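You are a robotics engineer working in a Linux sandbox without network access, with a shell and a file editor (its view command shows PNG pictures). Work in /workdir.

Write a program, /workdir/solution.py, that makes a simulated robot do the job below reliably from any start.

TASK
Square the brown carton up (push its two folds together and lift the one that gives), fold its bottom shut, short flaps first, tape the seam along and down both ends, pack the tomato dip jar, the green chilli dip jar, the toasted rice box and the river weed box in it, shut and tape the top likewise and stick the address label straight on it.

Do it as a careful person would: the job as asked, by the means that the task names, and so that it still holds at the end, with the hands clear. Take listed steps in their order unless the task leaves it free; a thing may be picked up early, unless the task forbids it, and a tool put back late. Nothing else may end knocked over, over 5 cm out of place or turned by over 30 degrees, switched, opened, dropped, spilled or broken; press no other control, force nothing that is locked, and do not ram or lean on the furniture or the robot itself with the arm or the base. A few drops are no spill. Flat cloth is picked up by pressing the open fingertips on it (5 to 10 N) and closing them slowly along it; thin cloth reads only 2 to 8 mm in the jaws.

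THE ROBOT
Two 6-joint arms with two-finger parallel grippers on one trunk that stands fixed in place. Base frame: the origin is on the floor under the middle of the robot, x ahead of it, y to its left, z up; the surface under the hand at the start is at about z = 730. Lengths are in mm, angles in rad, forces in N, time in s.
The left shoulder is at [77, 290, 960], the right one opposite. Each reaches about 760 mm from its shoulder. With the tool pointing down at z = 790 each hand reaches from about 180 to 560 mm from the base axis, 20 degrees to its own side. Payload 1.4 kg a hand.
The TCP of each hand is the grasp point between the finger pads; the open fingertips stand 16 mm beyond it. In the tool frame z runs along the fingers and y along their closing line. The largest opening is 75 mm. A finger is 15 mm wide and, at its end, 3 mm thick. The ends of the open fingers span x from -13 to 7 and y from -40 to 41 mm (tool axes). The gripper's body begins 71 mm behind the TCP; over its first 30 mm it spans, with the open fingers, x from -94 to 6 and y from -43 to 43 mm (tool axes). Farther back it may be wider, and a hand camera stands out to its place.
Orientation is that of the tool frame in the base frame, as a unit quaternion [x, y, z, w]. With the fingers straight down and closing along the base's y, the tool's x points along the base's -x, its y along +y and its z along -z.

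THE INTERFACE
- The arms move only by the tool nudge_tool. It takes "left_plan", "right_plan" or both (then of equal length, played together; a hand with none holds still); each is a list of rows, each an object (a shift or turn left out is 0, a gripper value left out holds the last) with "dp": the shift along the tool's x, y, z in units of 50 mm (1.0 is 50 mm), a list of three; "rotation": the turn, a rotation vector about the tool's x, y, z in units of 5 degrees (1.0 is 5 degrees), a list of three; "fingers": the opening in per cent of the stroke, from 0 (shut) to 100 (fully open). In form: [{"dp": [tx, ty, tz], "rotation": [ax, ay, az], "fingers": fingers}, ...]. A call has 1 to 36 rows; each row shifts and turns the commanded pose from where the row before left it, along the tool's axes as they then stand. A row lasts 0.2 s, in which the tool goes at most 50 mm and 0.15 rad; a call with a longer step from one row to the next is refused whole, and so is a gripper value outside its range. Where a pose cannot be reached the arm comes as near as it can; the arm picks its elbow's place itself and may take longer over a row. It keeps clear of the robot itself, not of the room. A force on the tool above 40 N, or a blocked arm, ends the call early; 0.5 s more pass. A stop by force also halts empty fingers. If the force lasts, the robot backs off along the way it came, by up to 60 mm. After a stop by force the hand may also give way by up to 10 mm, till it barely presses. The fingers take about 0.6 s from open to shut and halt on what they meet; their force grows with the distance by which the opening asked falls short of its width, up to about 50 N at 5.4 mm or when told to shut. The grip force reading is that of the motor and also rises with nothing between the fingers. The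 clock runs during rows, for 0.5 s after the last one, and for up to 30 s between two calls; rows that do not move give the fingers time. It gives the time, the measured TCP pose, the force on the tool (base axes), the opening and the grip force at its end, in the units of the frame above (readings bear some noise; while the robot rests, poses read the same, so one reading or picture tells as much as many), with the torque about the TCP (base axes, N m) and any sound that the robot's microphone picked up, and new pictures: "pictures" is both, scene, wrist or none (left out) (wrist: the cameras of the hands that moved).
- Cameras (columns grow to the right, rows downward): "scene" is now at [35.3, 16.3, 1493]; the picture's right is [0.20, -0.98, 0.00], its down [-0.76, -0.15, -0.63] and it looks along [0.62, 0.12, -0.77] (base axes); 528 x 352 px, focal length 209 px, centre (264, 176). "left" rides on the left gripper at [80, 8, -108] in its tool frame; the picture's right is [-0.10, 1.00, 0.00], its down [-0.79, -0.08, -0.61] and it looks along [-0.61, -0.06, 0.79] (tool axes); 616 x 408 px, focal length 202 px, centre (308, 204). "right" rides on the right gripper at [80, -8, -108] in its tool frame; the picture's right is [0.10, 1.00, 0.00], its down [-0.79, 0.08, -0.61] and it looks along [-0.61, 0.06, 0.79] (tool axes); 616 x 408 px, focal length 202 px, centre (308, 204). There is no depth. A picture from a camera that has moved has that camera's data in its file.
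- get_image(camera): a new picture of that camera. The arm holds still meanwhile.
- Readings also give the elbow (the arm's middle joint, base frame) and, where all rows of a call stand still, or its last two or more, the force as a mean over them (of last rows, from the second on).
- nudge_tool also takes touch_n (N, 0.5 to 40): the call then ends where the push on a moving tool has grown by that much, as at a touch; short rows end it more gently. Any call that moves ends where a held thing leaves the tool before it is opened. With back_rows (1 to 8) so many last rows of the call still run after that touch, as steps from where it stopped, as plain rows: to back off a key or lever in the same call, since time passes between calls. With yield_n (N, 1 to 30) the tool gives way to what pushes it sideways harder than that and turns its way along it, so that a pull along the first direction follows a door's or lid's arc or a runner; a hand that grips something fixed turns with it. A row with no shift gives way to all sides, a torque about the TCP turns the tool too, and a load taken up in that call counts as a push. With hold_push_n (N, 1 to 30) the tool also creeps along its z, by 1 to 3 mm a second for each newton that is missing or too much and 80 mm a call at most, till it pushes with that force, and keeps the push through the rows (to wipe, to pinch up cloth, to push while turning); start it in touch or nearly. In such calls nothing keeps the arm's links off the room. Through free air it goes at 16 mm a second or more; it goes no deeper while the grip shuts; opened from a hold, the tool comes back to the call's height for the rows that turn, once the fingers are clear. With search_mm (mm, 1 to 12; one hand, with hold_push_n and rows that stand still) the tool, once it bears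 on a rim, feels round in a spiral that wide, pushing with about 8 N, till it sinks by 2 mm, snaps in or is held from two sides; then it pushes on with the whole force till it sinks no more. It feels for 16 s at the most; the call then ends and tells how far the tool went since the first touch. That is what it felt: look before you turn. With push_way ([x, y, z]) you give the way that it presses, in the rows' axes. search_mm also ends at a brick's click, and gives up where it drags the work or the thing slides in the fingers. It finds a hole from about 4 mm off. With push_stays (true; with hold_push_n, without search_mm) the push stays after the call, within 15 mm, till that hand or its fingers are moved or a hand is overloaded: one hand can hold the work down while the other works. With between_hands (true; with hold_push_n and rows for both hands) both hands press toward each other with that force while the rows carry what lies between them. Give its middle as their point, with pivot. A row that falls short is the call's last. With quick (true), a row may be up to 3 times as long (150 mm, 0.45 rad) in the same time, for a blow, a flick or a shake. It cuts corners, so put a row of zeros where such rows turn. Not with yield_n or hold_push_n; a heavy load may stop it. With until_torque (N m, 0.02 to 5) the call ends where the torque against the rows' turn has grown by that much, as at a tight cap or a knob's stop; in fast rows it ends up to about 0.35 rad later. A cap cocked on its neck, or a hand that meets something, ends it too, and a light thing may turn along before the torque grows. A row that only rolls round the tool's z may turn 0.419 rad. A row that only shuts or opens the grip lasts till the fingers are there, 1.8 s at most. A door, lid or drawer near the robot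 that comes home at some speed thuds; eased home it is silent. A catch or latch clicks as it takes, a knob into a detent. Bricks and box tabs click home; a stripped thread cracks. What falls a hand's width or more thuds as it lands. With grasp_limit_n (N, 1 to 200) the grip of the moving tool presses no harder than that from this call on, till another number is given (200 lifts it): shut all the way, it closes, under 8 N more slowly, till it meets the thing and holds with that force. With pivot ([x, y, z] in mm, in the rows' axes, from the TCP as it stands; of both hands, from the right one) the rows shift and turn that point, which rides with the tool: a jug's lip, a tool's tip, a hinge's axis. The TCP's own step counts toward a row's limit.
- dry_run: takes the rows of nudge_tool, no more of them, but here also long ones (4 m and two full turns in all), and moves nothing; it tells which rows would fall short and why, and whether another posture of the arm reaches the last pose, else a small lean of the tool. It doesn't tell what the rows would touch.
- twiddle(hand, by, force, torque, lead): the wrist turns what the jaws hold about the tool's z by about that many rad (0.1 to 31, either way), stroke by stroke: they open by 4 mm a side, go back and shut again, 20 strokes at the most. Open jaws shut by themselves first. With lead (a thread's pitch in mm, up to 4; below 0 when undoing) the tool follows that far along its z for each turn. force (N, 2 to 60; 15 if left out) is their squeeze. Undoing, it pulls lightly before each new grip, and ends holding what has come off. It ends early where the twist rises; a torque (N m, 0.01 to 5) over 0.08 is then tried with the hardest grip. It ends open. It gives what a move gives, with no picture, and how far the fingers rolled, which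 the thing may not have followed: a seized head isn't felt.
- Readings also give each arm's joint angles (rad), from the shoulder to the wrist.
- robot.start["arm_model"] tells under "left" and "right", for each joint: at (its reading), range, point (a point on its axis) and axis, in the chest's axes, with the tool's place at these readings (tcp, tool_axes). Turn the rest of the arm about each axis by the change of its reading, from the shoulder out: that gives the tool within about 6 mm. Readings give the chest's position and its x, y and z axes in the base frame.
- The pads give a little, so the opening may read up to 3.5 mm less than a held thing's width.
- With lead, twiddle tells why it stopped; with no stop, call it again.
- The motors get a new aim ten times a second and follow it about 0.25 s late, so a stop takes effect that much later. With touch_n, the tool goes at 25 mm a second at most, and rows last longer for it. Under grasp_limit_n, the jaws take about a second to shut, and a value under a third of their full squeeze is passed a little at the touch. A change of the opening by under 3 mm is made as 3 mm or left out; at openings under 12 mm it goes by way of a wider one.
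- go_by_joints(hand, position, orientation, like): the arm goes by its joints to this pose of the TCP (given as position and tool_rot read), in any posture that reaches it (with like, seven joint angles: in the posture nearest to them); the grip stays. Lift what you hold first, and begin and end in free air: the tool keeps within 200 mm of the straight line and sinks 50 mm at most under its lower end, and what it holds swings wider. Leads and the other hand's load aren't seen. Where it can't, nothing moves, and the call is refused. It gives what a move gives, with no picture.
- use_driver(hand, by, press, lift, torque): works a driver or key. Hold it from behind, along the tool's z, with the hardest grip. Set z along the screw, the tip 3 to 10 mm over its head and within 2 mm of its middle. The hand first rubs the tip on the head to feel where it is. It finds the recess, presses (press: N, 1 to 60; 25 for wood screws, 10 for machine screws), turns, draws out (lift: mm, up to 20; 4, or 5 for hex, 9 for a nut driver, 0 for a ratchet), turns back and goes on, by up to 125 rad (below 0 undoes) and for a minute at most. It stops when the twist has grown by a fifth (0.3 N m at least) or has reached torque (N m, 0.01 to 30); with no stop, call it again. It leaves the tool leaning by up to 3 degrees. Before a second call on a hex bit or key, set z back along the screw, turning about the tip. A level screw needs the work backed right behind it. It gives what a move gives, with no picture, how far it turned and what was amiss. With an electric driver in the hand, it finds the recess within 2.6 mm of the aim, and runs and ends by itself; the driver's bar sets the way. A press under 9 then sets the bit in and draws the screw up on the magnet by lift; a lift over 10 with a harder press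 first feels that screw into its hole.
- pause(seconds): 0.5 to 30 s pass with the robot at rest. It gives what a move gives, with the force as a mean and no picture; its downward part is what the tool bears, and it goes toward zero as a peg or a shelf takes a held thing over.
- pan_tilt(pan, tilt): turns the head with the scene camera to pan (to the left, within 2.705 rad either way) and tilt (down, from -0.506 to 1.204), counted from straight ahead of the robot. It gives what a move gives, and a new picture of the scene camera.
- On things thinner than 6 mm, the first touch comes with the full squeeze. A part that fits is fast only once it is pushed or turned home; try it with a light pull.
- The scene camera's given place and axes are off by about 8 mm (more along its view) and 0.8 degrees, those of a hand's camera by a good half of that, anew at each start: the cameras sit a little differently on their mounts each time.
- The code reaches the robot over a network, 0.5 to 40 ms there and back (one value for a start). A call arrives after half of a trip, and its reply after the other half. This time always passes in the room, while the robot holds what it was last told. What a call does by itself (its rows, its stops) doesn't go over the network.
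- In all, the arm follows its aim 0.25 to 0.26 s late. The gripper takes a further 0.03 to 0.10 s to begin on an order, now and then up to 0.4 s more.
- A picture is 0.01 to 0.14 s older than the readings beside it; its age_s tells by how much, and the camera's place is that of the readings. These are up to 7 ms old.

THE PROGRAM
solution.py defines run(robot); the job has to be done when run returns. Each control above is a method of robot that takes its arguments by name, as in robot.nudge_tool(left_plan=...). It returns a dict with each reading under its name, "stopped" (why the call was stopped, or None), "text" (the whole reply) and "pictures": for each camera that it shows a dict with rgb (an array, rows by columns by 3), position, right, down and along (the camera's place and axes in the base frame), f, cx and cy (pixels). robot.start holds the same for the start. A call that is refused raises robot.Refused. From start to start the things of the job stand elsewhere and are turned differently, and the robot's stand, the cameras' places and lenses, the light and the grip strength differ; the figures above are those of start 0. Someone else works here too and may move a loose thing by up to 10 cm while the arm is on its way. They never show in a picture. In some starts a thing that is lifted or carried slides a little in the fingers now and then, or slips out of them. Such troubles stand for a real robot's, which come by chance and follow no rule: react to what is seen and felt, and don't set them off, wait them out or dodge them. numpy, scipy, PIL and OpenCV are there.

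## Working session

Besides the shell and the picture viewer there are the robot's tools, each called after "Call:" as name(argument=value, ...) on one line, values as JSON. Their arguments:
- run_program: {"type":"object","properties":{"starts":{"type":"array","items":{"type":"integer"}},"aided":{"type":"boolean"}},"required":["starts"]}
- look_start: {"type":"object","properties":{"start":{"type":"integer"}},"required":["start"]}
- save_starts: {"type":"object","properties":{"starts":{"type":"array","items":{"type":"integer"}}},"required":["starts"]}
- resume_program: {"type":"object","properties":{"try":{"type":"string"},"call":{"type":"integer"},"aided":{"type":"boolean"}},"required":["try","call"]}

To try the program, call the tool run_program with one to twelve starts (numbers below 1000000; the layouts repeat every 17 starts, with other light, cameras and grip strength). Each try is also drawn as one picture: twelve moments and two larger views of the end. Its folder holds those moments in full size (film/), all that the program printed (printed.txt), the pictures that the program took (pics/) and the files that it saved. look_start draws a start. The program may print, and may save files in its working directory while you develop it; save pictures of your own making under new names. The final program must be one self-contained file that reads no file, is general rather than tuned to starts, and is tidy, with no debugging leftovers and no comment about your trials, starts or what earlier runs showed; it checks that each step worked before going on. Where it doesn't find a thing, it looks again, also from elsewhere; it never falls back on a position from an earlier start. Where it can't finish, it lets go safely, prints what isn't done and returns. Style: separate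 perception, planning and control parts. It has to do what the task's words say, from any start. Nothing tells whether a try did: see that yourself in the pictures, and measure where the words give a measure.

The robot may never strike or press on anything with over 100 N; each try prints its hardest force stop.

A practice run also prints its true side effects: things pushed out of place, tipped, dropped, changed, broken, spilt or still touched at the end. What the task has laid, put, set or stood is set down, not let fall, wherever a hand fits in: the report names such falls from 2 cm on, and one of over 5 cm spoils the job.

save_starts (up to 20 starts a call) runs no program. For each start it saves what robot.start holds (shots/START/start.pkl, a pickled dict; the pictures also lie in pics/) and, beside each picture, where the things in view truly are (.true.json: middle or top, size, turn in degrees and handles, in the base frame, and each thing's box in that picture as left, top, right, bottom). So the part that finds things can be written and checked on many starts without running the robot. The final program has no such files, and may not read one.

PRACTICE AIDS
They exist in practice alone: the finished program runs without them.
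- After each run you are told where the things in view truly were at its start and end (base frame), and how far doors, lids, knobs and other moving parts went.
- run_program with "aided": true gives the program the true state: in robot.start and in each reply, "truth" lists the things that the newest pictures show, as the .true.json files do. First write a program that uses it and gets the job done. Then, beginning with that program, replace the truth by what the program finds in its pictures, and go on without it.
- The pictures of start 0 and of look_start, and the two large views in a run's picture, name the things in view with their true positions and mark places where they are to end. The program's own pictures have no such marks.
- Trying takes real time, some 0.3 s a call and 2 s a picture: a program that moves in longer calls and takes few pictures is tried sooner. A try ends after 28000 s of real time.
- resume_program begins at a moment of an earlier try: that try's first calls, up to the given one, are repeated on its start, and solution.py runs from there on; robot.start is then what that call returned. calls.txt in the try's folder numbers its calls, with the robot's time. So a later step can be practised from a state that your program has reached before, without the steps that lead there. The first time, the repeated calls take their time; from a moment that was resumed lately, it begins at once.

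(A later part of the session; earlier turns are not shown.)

```bash
cd /workdir && wc -l src/*.py && ls runs | tail -8
```

```text
   622 src/10_geometry.py
   323 src/20_perception.py
   139 src/25_finding.py
   206 src/30_planning.py
   394 src/35_plans.py
    81 src/36_closing.py
   123 src/37_taping.py
    55 src/38_packing.py
    33 src/39_label.py
   260 src/40_control.py
   131 src/45_eyes.py
   142 src/50_hands.py
   297 src/60_job.py
   127 src/62_closing.py
    95 src/63_taping.py
    38 src/64_packing.py
    71 src/65_label.py
    74 src/70_run.py
  3211 total
108_start5
109_start5
110_start1
110_start5
111_start11
111_start3
111_start7
111_start9
```

```bash
cd /workdir && cat src/60_job.py
```

```text
# ======================================================================
# The job
# ======================================================================

class Job(Hands):
    """The steps of the job. Each can be begun anew after trouble."""
    ATTEMPTS = 4

    def __init__(self, rig):
        super().__init__(rig)
        self.place = self.gun_home = self.slope = None
        self.attempt = 0

    @property
    def carton(self):
        return self.world["carton"]

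    def survey(self):
        """Find everything, and calibrate the arms and the cameras on it."""
        self.world.put(Thing("surroundings", [block((100, 900), (-900, 900), (0, 90)),
                                              block((690, 900), (-900, 900), (0, 400))]))
        self.park(self.left, self.right)
        first, views = self.eyes.find_table(), []
        if "carton" not in self.world.things:
            self.seek(Carton())
        for arm in (self.right, self.left):
            postures = self.plan.lookouts(arm, Planner.flat_frame(self.carton.pose).p, 11, (250, 400), 50)
            while postures:
                q = postures.pop(int(np.argmin([np.abs(q - arm.q_goal).max() for q in postures])))
                try:
                    self.go(arm, q, 0)
                except Trouble:
                    continue
                views.append(self.rig.look(arm.name))
            self.park(arm)
        if not self.eyes.calibrate(first, views):
            raise Trouble("the cameras could not be calibrated")
        view = self.rig.look("scene")
        for kind in (Gun(), Label(), *GOODS):
            if kind.name not in self.world.things:
                self.seek(kind)
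            elif not self.eyes.fit([view], self.world[kind.name], leeway(2, 2), 8):
                self.locate(self.world[kind.name])
        self.place = self.plan.work_place()

    def seek(self, kind):
        """Look all over the table, with both hands' cameras, for a thing that has not been seen yet."""
        for arm, side in ((self.left, 1), (self.right, -1)):
            for q in self.plan.lookouts(arm, self.world.table.pose((-100, 200 * side, 0)), 3, (280, 420), 50):
                self.go(arm, q)
                if self.eyes.discover(self.rig.look(arm.name), kind):
                    return self.park(arm)
            self.park(arm)
        raise Trouble(f"the {kind.name} was not found")

    # ---------------------------------------------------------------- making room

    def clear(self, rooms, better_not=()):
        """Take the goods out of some rooms, if possible to places outside further ones too. Tells whether all are out."""
        self.eyes.refresh()
        for _ in range(10):
            inside = [good for good in self.world.goods() if good.gap(rooms) < 0]
            if not (any(self.carry(good, self.plan.move_away, rooms, better_not) for good in inside)
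                    or any(self.get_at(good, rooms) for good in inside)):
                return not inside
        return False

    def clear_work_place(self):
        rooms = self.plan.work_room(self.place)
        if not (self.clear(rooms) or self.clear(rooms[:1], rooms)):
            raise Trouble("the work place could not be cleared")

    def get_at(self, good, rooms):
        """Make it easier to take a good: take a neighbour away, or pull it nearer. Tells whether there was a way."""
        def plan(packet):
            arm, touch, _ = chosen = best_of(self.plan.pulls(packet), f"reach the {packet.name}")
            return chosen, lambda packet: {arm: Go(touch.pose(packet.pose, 30 * Z), 0)}

        around = [*rooms, Solid(good.pose, (190, 190, 400), True)]
        for other in sorted(self.world.goods(), key=lambda other: norm(other.pose.p - good.pose.p))[1:]:
            if other.gap(around[-1:]) < 0 and self.carry(other, self.plan.move_away, around):
                return True
        if isinstance(good, Jar) or not self.plan.pulls(good):
            return False
        packet, (arm, touch, goal) = self.approach(good.name, plan)
        self.drag(packet.pose, goal, {arm: touch}, 3.5)
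        return bool(self.locate(packet.at(goal), arm))

    def fetch(self, good, choice, *details):
        """Pick a good up with the hold that a choice gives for it. Returns its hand and its goal, or None if there is no choice."""
        def plan(now):
            chosen = first if now is good else choice(now, *details)
            if not chosen:
                raise Trouble(f"no way was found to take the {good.name}")
            return chosen, lambda now: {chosen[0].arm: Go(chosen[0].hover(now.pose), chosen[0].opening)}

        first = choice(good, *details)
        if not first:
            return None
        seen, (hold, goal) = self.approach(good.name, plan)
        self.pick(seen, hold)
        return hold.arm, goal

    def carry(self, good, choice, *details):
        """Put a good elsewhere on the table. Tells whether the choice gave a way to do so."""
        fetched = self.fetch(good, choice, *details)
        return fetched and self.locate(self.set_down(*fetched), fetched[0])

    def make_room(self):
        """Drag the flat carton to where both hands can square it, with the goods out of their way."""
        def here():
            return Planner.flat_frame(self.carton.pose)

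        def squaring_room(frame):
            return [solid.placed(frame) for solid in self.plan.squaring_room()]

        work_room, far_room = self.plan.work_room(self.place), self.plan.far_room(self.place)
        self.locate(self.carton)
        for _ in range(3):
            if self.plan.fold_pitches(here()):
                far = any(good.gap(far_room) < 0 for good in self.world.goods())
                return far and self.clear(far_room + squaring_room(here()), work_room)
            goal, haste = self.plan.squaring_place()
            if not self.clear(Planner.swept_room(here(), goal, haste) + squaring_room(goal), work_room):
                raise Trouble("no room could be made for squaring the carton")
            for _ in range(6):
                if self.plan.fold_pitches(here()) or np.all(np.less(here().gap(goal), (4, 0.03))):
                    break
                self.drag_carton(goal, haste)
        raise Trouble("the flat carton could not be brought to a place where it can be squared")

    def drag_carton(self, goal, haste):
        def plan(carton):
            start = Planner.flat_frame(carton.pose)
            length, angle = start.gap(goal)
            end = slide(start, goal, np.minimum(1, min(0.65 / (angle + 1e-3), 1 / haste if length > 40 else 1)), haste)
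            touches = self.plan.carton_drag(start, end)
            return (touches, end), lambda carton: {
                arm: Go(touch.pose(Planner.flat_frame(carton.pose), 30 * Z), 0) for arm, touch in touches.items()}
        carton, (touches, end) = self.approach("carton", plan)
        self.drag(Planner.flat_frame(carton.pose), end, touches, 4.0)
        self.locate(carton.at(end * Planner.flat_frame(carton.pose).inverse() * carton.pose), self.left, self.right)

    # ---------------------------------------------------------------- squaring and standing

    def square_up(self):
        if self.carton.shear < 70:
            self.make_room()
            self.square()

    def square(self):
        """Push the folds together, lift the right one, and overbend the walls so that they rest square."""
        arms, heights = (self.left, self.right), (None, (9.0, 7.0, 11.0)[self.attempt % 3])

        def legs(frame, pitches, places, pushes=(None, None)):
            ways = {}
            for arm, side, pitch, place, height, push in zip(arms, (-1, 1), pitches, places, heights, pushes):
                ways[arm] = Planner.fold_tool(frame, side, pitch, *place, height)
                ways[arm].push = None if push is None else frame.R @ push
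            return ways

        def plan(carton):
            pitches = self.plan.fold_pitches(Planner.flat_frame(carton.pose))
            if not pitches:
                raise Trouble("the carton lies where it cannot be squared")
            return pitches, lambda carton: legs(Planner.flat_frame(carton.pose), pitches, ((-192, 18), (192, 24)))

        def tips():
            return np.array([frame.local(arm.pose(leg.at))[::2] for arm, leg in legs(frame, pitches, ((0, 0), (0, 0))).items()])

        def push(rise, force):
            """Have the right fold where it is when its wall has risen by that angle."""
            place = fold + 150 * vec(cos(rise) - 1, sin(rise) - sin(Carton.FLAT))
            way = unit(vec(foot[0] - place[0], 0, (foot[1] - place[1]) * np.interp(rise, (50, 80), (1, 0))))
            self.bear(legs(frame, pitches, (foot, place), (-force * way[0] * X - Z, force * way)), speed=80)

        carton, pitches = self.approach("carton", plan)
        frame = Planner.flat_frame(carton.pose)
        self.move_all(legs(frame, pitches, ((-192, -1), (192, 5)), (-1.5 * Z, -1.5 * Z)), speed=30)
        self.move_all(legs(frame, pitches, zip((-179, 179), tips()[:, 1]), (1.5 * (X - Z), -1.5 * (X + Z))), speed=30)
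        foot, fold = tips()
        for rise, force in ((2.1, 3.5), (8, 10), (9, 18 + 3 * min(self.attempt, 2)), (14, 13), (22, 9), (30, 7), (40, 6)):
            push(rise, force)
        if fold[0] - foot[0] - norm(np.subtract(*tips())) < 8:
            for rise, force in ((30, 4), (15, 3), (3, 1)):
                push(rise, force)
            raise Trouble("the fold did not give")
        for rise, force in ((55, 5), (70, 4), (85, 3), (100, 2.5)):
            push(rise, force)
        for height in (135, 115):
            self.move_all(legs(frame, pitches, (foot, (fold[0] - 165, height)), (-0.5 * Z, -3 * Z)), speed=40)
        self.move(self.left, [legs(frame, pitches, [place], [0 * Z])[self.left] for place in Planner.FOLD_WAYS[-1][-2:]])
        for height in (80, 55, 40):
            self.move(self.right, Planner.fold_tool(frame, 1, pitches[1], fold[0] - 165, height).to, speed=60)
        self.world.put(carton.folded(shear=135))
        self.park(self.left)
        self.move(self.right, Go(Planner.fold_tool(frame, 1, pitches[1], fold[0] - 150, 195).to, push=0 * Z), speed=45)
        self.world.put(carton.folded(shear=87))
        self.park(self.right)
        if abs(self.locate(self.carton, self.left, spread=Carton.LOOSE).shear - 88) > 12:
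            raise Trouble("the carton did not stay square")

    def set_up(self, end):
        """Stand the carton at the work place with an end up."""
        for _ in range(5):
            upward = self.carton.pose.R[2, 1] * Carton.ENDS[end]
            if upward > 0.7:
                self.clear_work_place()
                return self.bring_to_place(end)
            if upward < -0.7:
                self.tip_over()
            else:
                self.upend(end)
        raise Trouble(f"the carton does not stand with its {end} up")

    def upend(self, end):
        """Take the lying carton by its upper long flap and stand it with that end up."""
        def entry(carton, wall, hold, bend):
            return Pose((carton.flap(wall, end) * hold.pose).p, (carton.flap(wall, end, bend) * hold.pose).R)

        def plan(carton):
            wall, hold, bend, _ = chosen = self.plan.upend(end, self.place)
            return chosen, lambda carton: {hold.arm: Go(entry(carton, wall, hold, bend).backed(hold.way_in), hold.opening)}

        carton, (wall, hold, bend, goal) = self.approach("carton", plan, spread=Carton.LOOSE)
        arm = hold.arm
        self.move(arm, entry(carton, wall, hold, bend), speed=80)
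        self.move(arm, Go((carton.flap(wall, end, bend) * hold.pose).moved(8 * Z), 30), speed=60)
        self.grip_card(hold)
        self.move(arm, [carton.at(Planner.upending(carton, goal, part)).flap(wall, end, bend * max(0, 1 - 3 * part))
                        * hold.pose for part in np.linspace(0, 1, 7)[1:]])
        self.stand(carton.at(goal).folded({(wall, end): 0}), wall, end, hold)

    def tip_over(self):
        """Lay the upturned carton on its far wall."""
        self.lead_pinched(Planner.PINCH_AT, self.plan.tipping, hanging=(2, 3, 4))

    def lead_pinched(self, at, way, hanging=()):
        """Lead the carton between a fingertip of each hand through the poses that a way gives for it."""
        def legs(frame, gap=0, force=0, lift=0):
            ways = {arm: -np.sign(touch.point[0]) * frame.R[:, 0] for arm, touch in touches.items()}
            return {arm: Go(touch.pose(frame, -gap * ways[arm]), 0, force * ways[arm] + lift * Z, touch.tip)
                    for arm, touch in touches.items()}

        def plan(carton):
            touches.update(self.plan.pinch(at, way(carton)))
            return None, lambda carton: legs(carton.pose, 30)

        touches, force = {}, Planner.PINCH
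        carton, _ = self.approach("carton", plan, spread=Carton.LOOSE)
        frames = way(carton)
        self.move_all(legs(carton.pose), speed=50)
        self.bear(legs(carton.pose, 0, force))
        for i in range(1, len(frames.p)):
            self.move_all(legs(frames[i], 0, force, Carton.WEIGHT / 2 * (i in hanging)), speed=40, rest=3 * (i in hanging))
        self.bear(legs(frames[-1]))
        self.move_all(legs(frames[-1], 35), speed=80)
        self.locate(self.world.put(carton.at(frames[-1].moved(3 * Z * bool(hanging)))), spread=Carton.LOOSE)

    def stand(self, carton, wall, end, hold):
        """Lower the carton, held by a flap, to where it is to stand, and let it go."""
        self.world.put(carton)
        self.move(hold.arm, carton.flap(wall, end) * hold.pose, speed=50)
        self.rig.settle(hold.arm, within=2.5, tries=2)
        self.release(Hold(hold.arm, hold.pose, 30, 60))
        self.locate(carton, hold.arm, spread=Carton.LOOSE)

    def bring_to_place(self, end, slack=1.0):
        """Take the standing carton to the work place, unless it is there but for some slack."""
        goal = self.carton.standing(self.place, end)
        for _ in range(4):
            if np.all(np.less(self.carton.pose.gap(goal), slack * vec(14, 0.1))):
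                return
            self.clear_work_place()
            if self.world.packed or min(self.carton.flaps[wall, end] for wall in Carton.long_walls(end)) > 20:
                self.lead_pinched(20 * Carton.ENDS[end] * Y, lambda carton: carton.pose.towards(goal, np.linspace(0, 1, 3)))
            else:
                self.carry_by_flap(end, goal)
        raise Trouble("the carton could not be brought to the work place")

    def keep_in_place(self, end):
        """Bring the carton back if it has strayed far, or at all after trouble."""
        self.bring_to_place(end, 1.0 if self.attempt else 2.0)

    def carry_by_flap(self, end, goal):
        def plan(carton):
            wall, hold = chosen = self.plan.shift(end, goal)
            return chosen, lambda carton: {hold.arm: Go(hold.hover(carton.flap(wall, end)), hold.opening)}

        carton, (wall, hold) = self.approach("carton", plan, spread=Carton.LOOSE)
        self.move(hold.arm, carton.flap(wall, end) * hold.pose, speed=80)
        self.grip_card(hold)
        self.move(hold.arm, [(carton.at(carton.pose.towards(goal, part)).flap(wall, end) * hold.pose).moved(22 * Z)
                             for part in np.linspace(0, 1, 4)], speed=100)
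        self.stand(carton.at(goal), wall, end, hold)
```

```bash
cd /workdir && cat src/40_control.py
```

```text
# ======================================================================
# Control
# ======================================================================

class Arm:
    """One arm's state: what it was told, and where it truly is."""

    def __init__(self, name, start):
        self.name = name
        chain = Chain(name, start["arm_model"][name])
        reading = self.reading(start)
        self.model = ArmModel(chain, reading.inverse() * View(name, start["pictures"][name]).given)
        self.read(start)
        self.fingers = 100 * min(1, self.width / 75)
        self.load, self.held, self.holds = (0.0, np.zeros(3)), None, None
        self.forget_command()

    def reading(self, reply):
        rotation = Rotation.from_quat(reply[self.name + "_tool_rot"]).as_matrix()
        return Pose(reply[self.name + "_position"], rotation)

    def read(self, reply):
        chain = self.model.chain
        q = np.array(reply[self.name + "_joint angles"])[chain.JOINTS]
        self.read_pose = self.reading(reply)
        self.q_read = q + np.clip(chain.inverse(self.read_pose)[0] - q, -0.001, 0.001)
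        self.force = np.array(reply[self.name + "_ft_force"], float)
        self.width = reply[self.name + "_grip_width"]

    def forget_command(self):
        """Take the arm's present place for its command."""
        self.command, self.q_command = self.read_pose, self.q_read
        self.q_goal = self.model.true_joints(self.q_read)
        self.lead, self.push = np.zeros(6), np.zeros(3)
        self.trim, self.adrift, self.told_fingers = np.zeros(6), True, None

    def take(self, thing, hold):
        """Note that the hand holds a thing, both being where they are now."""
        hold.pose = thing.pose.inverse() * self.pose
        self.holds, self.held = (thing, hold), thing.balls(self.pose)
        self.load = (thing.WEIGHT, hold.pose.local(thing.BALANCE))

    def unload(self):
        """Note that the held thing's weight rests on something else."""
        self.load, self.trim = (0.0, np.zeros(3)), np.zeros(6)

    @property
    def lost_hold(self):
        return self.holds is not None and abs(self.width - self.holds[0].GIRTH) > 10

    def carrying(self, q):
        """How far the joints must lead to bear what the hand holds."""
        weight, at = self.load
        return self.model.lead(q, weight * Z, at) if weight else 0

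    @property
    def q_flexed(self):
        """The read joints, with the links' flex under the present load."""
        model = self.model
        load = (self.q_command - self.q_read) * model.STIFFNESS
        load -= np.clip(load, -0.04 * model.STIFFNESS ** 0.6, 0.04 * model.STIFFNESS ** 0.6)
        return self.q_read + model.sag(self.q_read) - load * model.FLEX

    @property
    def q(self):
        return self.q_flexed + self.model.calibration[:6]

    @property
    def pose(self):
        return self.model.forward(self.q)

    @property
    def goal(self):
        return self.model.forward(self.q_goal)

    @property
    def busy(self):
        return self.holds is not None or bool(self.push.any())

    @property
    def opening(self):
        """The opening that the fingers have, or will have."""
        return max(self.width, 0.75 * self.fingers)

    def balls(self, poses=None, opening=None):
        """The balls that fill the arm at its goal, or at each of some poses."""
        q = self.q_goal if poses is None else self.model.inverse(Pose.stack(poses))[0]
        return body_balls(self.model, q, self.opening if opening is None else opening, self.held)

    def error(self, at=FINGERTIP):
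        """The force that would bring a point of the tool to its goal."""
        return self.model.stiffness(self.q, at) @ (self.goal(at) - self.pose(at))

    def lead_of(self, push, at):
        """How far the command must lead the tool to exert a force."""
        return norm(np.linalg.solve(self.model.stiffness(self.q, at), push))

    @property
    def lag(self):
        """From where the tool is to where it should be."""
        return self.goal.p - self.pose.p


class Go:
    """A waypoint: a pose or joint angles, the opening in mm, and a force to exert."""

    def __init__(self, to=None, opening=None, push=None, at=FINGERTIP):
        self.to, self.opening, self.push, self.at = to, opening, push, at


class Rig:
    """Moves the arms in true coordinates and takes calibrated pictures."""

    def __init__(self, robot):
        self.robot = robot
        self.left, self.right = Arm("left", robot.start), Arm("right", robot.start)
        self.arms = {"left": self.left, "right": self.right}
        self.calibration = Calibration({name: arm.model for name, arm in self.arms.items()})
        self.balances = {name: View(name, picture).balance() for name, picture in robot.start["pictures"].items()}
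        self.heard = ""

    def call(self, control, **arguments):
        try:
            reply = getattr(self.robot, control)(**arguments)
        except self.robot.Refused as refusal:
            raise Trouble(f"the robot refused a call: {refusal}") from None
        if "left_position" in reply:
            for arm in self.arms.values():
                arm.read(reply)
        self.heard += "".join(line for line in reply["text"].splitlines() if line.startswith("heard"))
        return reply

    def look(self, camera):
        view = View(camera, self.call("get_image", camera=camera)["pictures"][camera])
        if camera in self.arms:
            view.q, view.opening = self.arms[camera].q_flexed, self.arms[camera].width
        view.pose = self.calibration.camera(view)
        view.cast, view.table_level = self.balances[camera]
        view.blockers = np.vstack([np.column_stack(body_balls(arm.model, arm.q, arm.width, arm.held))
                                   for arm in self.arms.values()])
        return view

    def move(self, left=None, right=None, speed=150, spin=0.6, rest=0, **options):
        """Lead one or both arms through waypoints together."""
        ways = {arm: way if isinstance(way, list) else [way]
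                for arm, way in ((self.left, left), (self.right, right)) if way is not None}
        steps = {arm: [(arm.q_goal, arm.lead, arm.fingers)] for arm in ways}
        for i in range(max(map(len, ways.values()))):
            legs = {arm: way[i] if i < len(way) else Go() for arm, way in ways.items()}
            legs = {arm: leg if isinstance(leg, Go) else Go(leg) for arm, leg in legs.items()}
            count = max(self.rows_needed(arm, steps[arm][-1], leg, speed / 5, spin / 5)
                        for arm, leg in legs.items())
            for arm, leg in legs.items():
                steps[arm] += self.interpolate(arm, steps[arm][-1], leg, count)
                arm.push = arm.push if leg.push is None else leg.push
        steps = {arm: rows[1:] + rows[-1:] * rest for arm, rows in steps.items()}
        for first in range(0, len(next(iter(steps.values()))), 36):
            self.play({arm: rows[first:first + 36] for arm, rows in steps.items()}, options)

    @staticmethod
    def lead_for(arm, q, leg, lead):
        if leg.push is None:
            return lead
        lead = arm.model.lead(q, leg.push, leg.at)
        return lead / np.maximum(1, arm.model.strain(lead))

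    @staticmethod
    def joints_along(arm, q, leg, parts):
        if leg.to is None:
            return np.tile(q, (len(parts), 1))
        if isinstance(leg.to, np.ndarray):
            return q + (leg.to - q) * parts[:, None]
        joints, margin = arm.model.inverse(arm.model.forward(q).towards(leg.to, parts))
        if margin[parts > 0].min() < -0.08:
            raise Trouble(f"the {arm.name} hand cannot reach a place")
        return joints

    def rows_needed(self, arm, before, leg, shift, angle):
        q, lead, _ = before
        parts = np.linspace(0, 1, 9)
        joints = self.joints_along(arm, q, leg, parts)
        joints = joints + lead + (self.lead_for(arm, joints, leg, lead) - lead) * parts[:, None]
        poses = arm.model.forward(joints)
        length, turned = 8 * np.max(poses[:-1].gap(poses[1:]), 1)
        swing = 8 * np.abs(np.diff(joints, axis=0)).max()
        return max(1, int(np.ceil(max(length / shift, turned / angle, swing / 0.25) - 1e-6)))

    def interpolate(self, arm, before, leg, count):
        q, lead, fingers = before
        if leg.opening is not None:
            fingers = float(np.clip(leg.opening / 0.75, 0, 100))
        parts = np.arange(1, count + 1) / count
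        joints = self.joints_along(arm, q, leg, parts)
        leads = lead + (self.lead_for(arm, joints, leg, lead) - lead) * parts[:, None]
        return [(q, lead, fingers) for q, lead in zip(joints, leads)]

    def play(self, steps, options):
        plans, ends = {}, {}
        for arm, rows in steps.items():
            plan, command, fingers, chain = [], arm.command, arm.told_fingers, arm.model.chain
            for q, lead, opening in rows:
                q_command = np.clip(arm.model.read_joints(q) + lead + arm.carrying(q) + arm.trim,
                                    chain.low + 0.003, chain.high - 0.003)
                pose = chain.forward(q_command)
                length, angle = command.gap(pose)
                pose = command.towards(pose, min(1, 49 / (length + 1e-6), 0.148 / (angle + 1e-6)))
                step = command.inverse() * pose
                plan.append({"dp": (step.p / 50).tolist(),
                             "rotation": (np.degrees(log_rot(step.R)) / 5).tolist()})
                if opening != fingers:
                    plan[-1]["fingers"] = fingers = opening
                command = pose
            plans[arm.name + "_plan"], ends[arm] = plan, (command, q_command, *rows[-1])
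        reply = self.call("nudge_tool", **plans, **options)
        stopped = reply["stopped"] or ("out of reach" if "out of reach" in reply["text"] else None)
        for arm, end in ends.items():
            arm.command, arm.q_command, arm.q_goal, arm.lead, arm.fingers = end
            arm.told_fingers = arm.fingers
            if stopped:
                arm.forget_command()
        if stopped:
            raise Trouble(f"a move ended early: {stopped}")

    def anchor(self, arm):
        """In free air, give the command as an absolute pose: stops and limits make it drift."""
        arm.trim, arm.adrift = np.zeros(6), False
        arm.q_command = arm.model.read_joints(arm.q_goal) + arm.carrying(arm.q_goal)
        arm.command = arm.model.chain.forward(arm.q_command)
        reply = self.call("go_by_joints", hand=arm.name, position=arm.command.p.tolist(),
                          orientation=Rotation.from_matrix(arm.command.R).as_quat().tolist(),
                          like=np.insert(arm.q_command, 2, 0).tolist())
        if reply["stopped"]:
            arm.forget_command()
            raise Trouble(f"a move ended early: {reply['stopped']}")

    def settle(self, *arms, within=1.0, tries=3):
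        """In free air, make up for friction and load till the tools are at their goals."""
        for _ in range(tries):
            late = [arm for arm in arms if np.linalg.norm(arm.lag) > within]
            if not late:
                return
            for arm in late:
                arm.trim = np.clip(arm.trim + 0.9 * (arm.q_goal - arm.q), -0.2, 0.2)
            self.move(**{arm.name: Go() for arm in late})

    def bear(self, speed=120, **legs):
        """Move tools that rest on something and change their forces, in steps that the robot allows."""
        arms = {self.arms[name]: leg for name, leg in legs.items()}
        before = {arm: (arm.goal, arm.push) for arm in arms}
        steps = max(arm.lead_of(leg.push - arm.push, leg.at) / (26 if arm.lead_of(leg.push, leg.at) < 70 else 13)
                    for arm, leg in arms.items())
        for part in np.linspace(0, 1, 2 + int(steps))[1:]:
            self.move(speed=speed, **{arm.name: Go(arms[arm].to and pose.towards(arms[arm].to, part), arms[arm].opening,
                                                   push + (arms[arm].push - push) * part, arms[arm].at)
                                      for arm, (pose, push) in before.items()})

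    def grip(self, arm, opening, **options):
        self.move(**{arm.name: Go(opening=opening)}, rest=1, **options)
```

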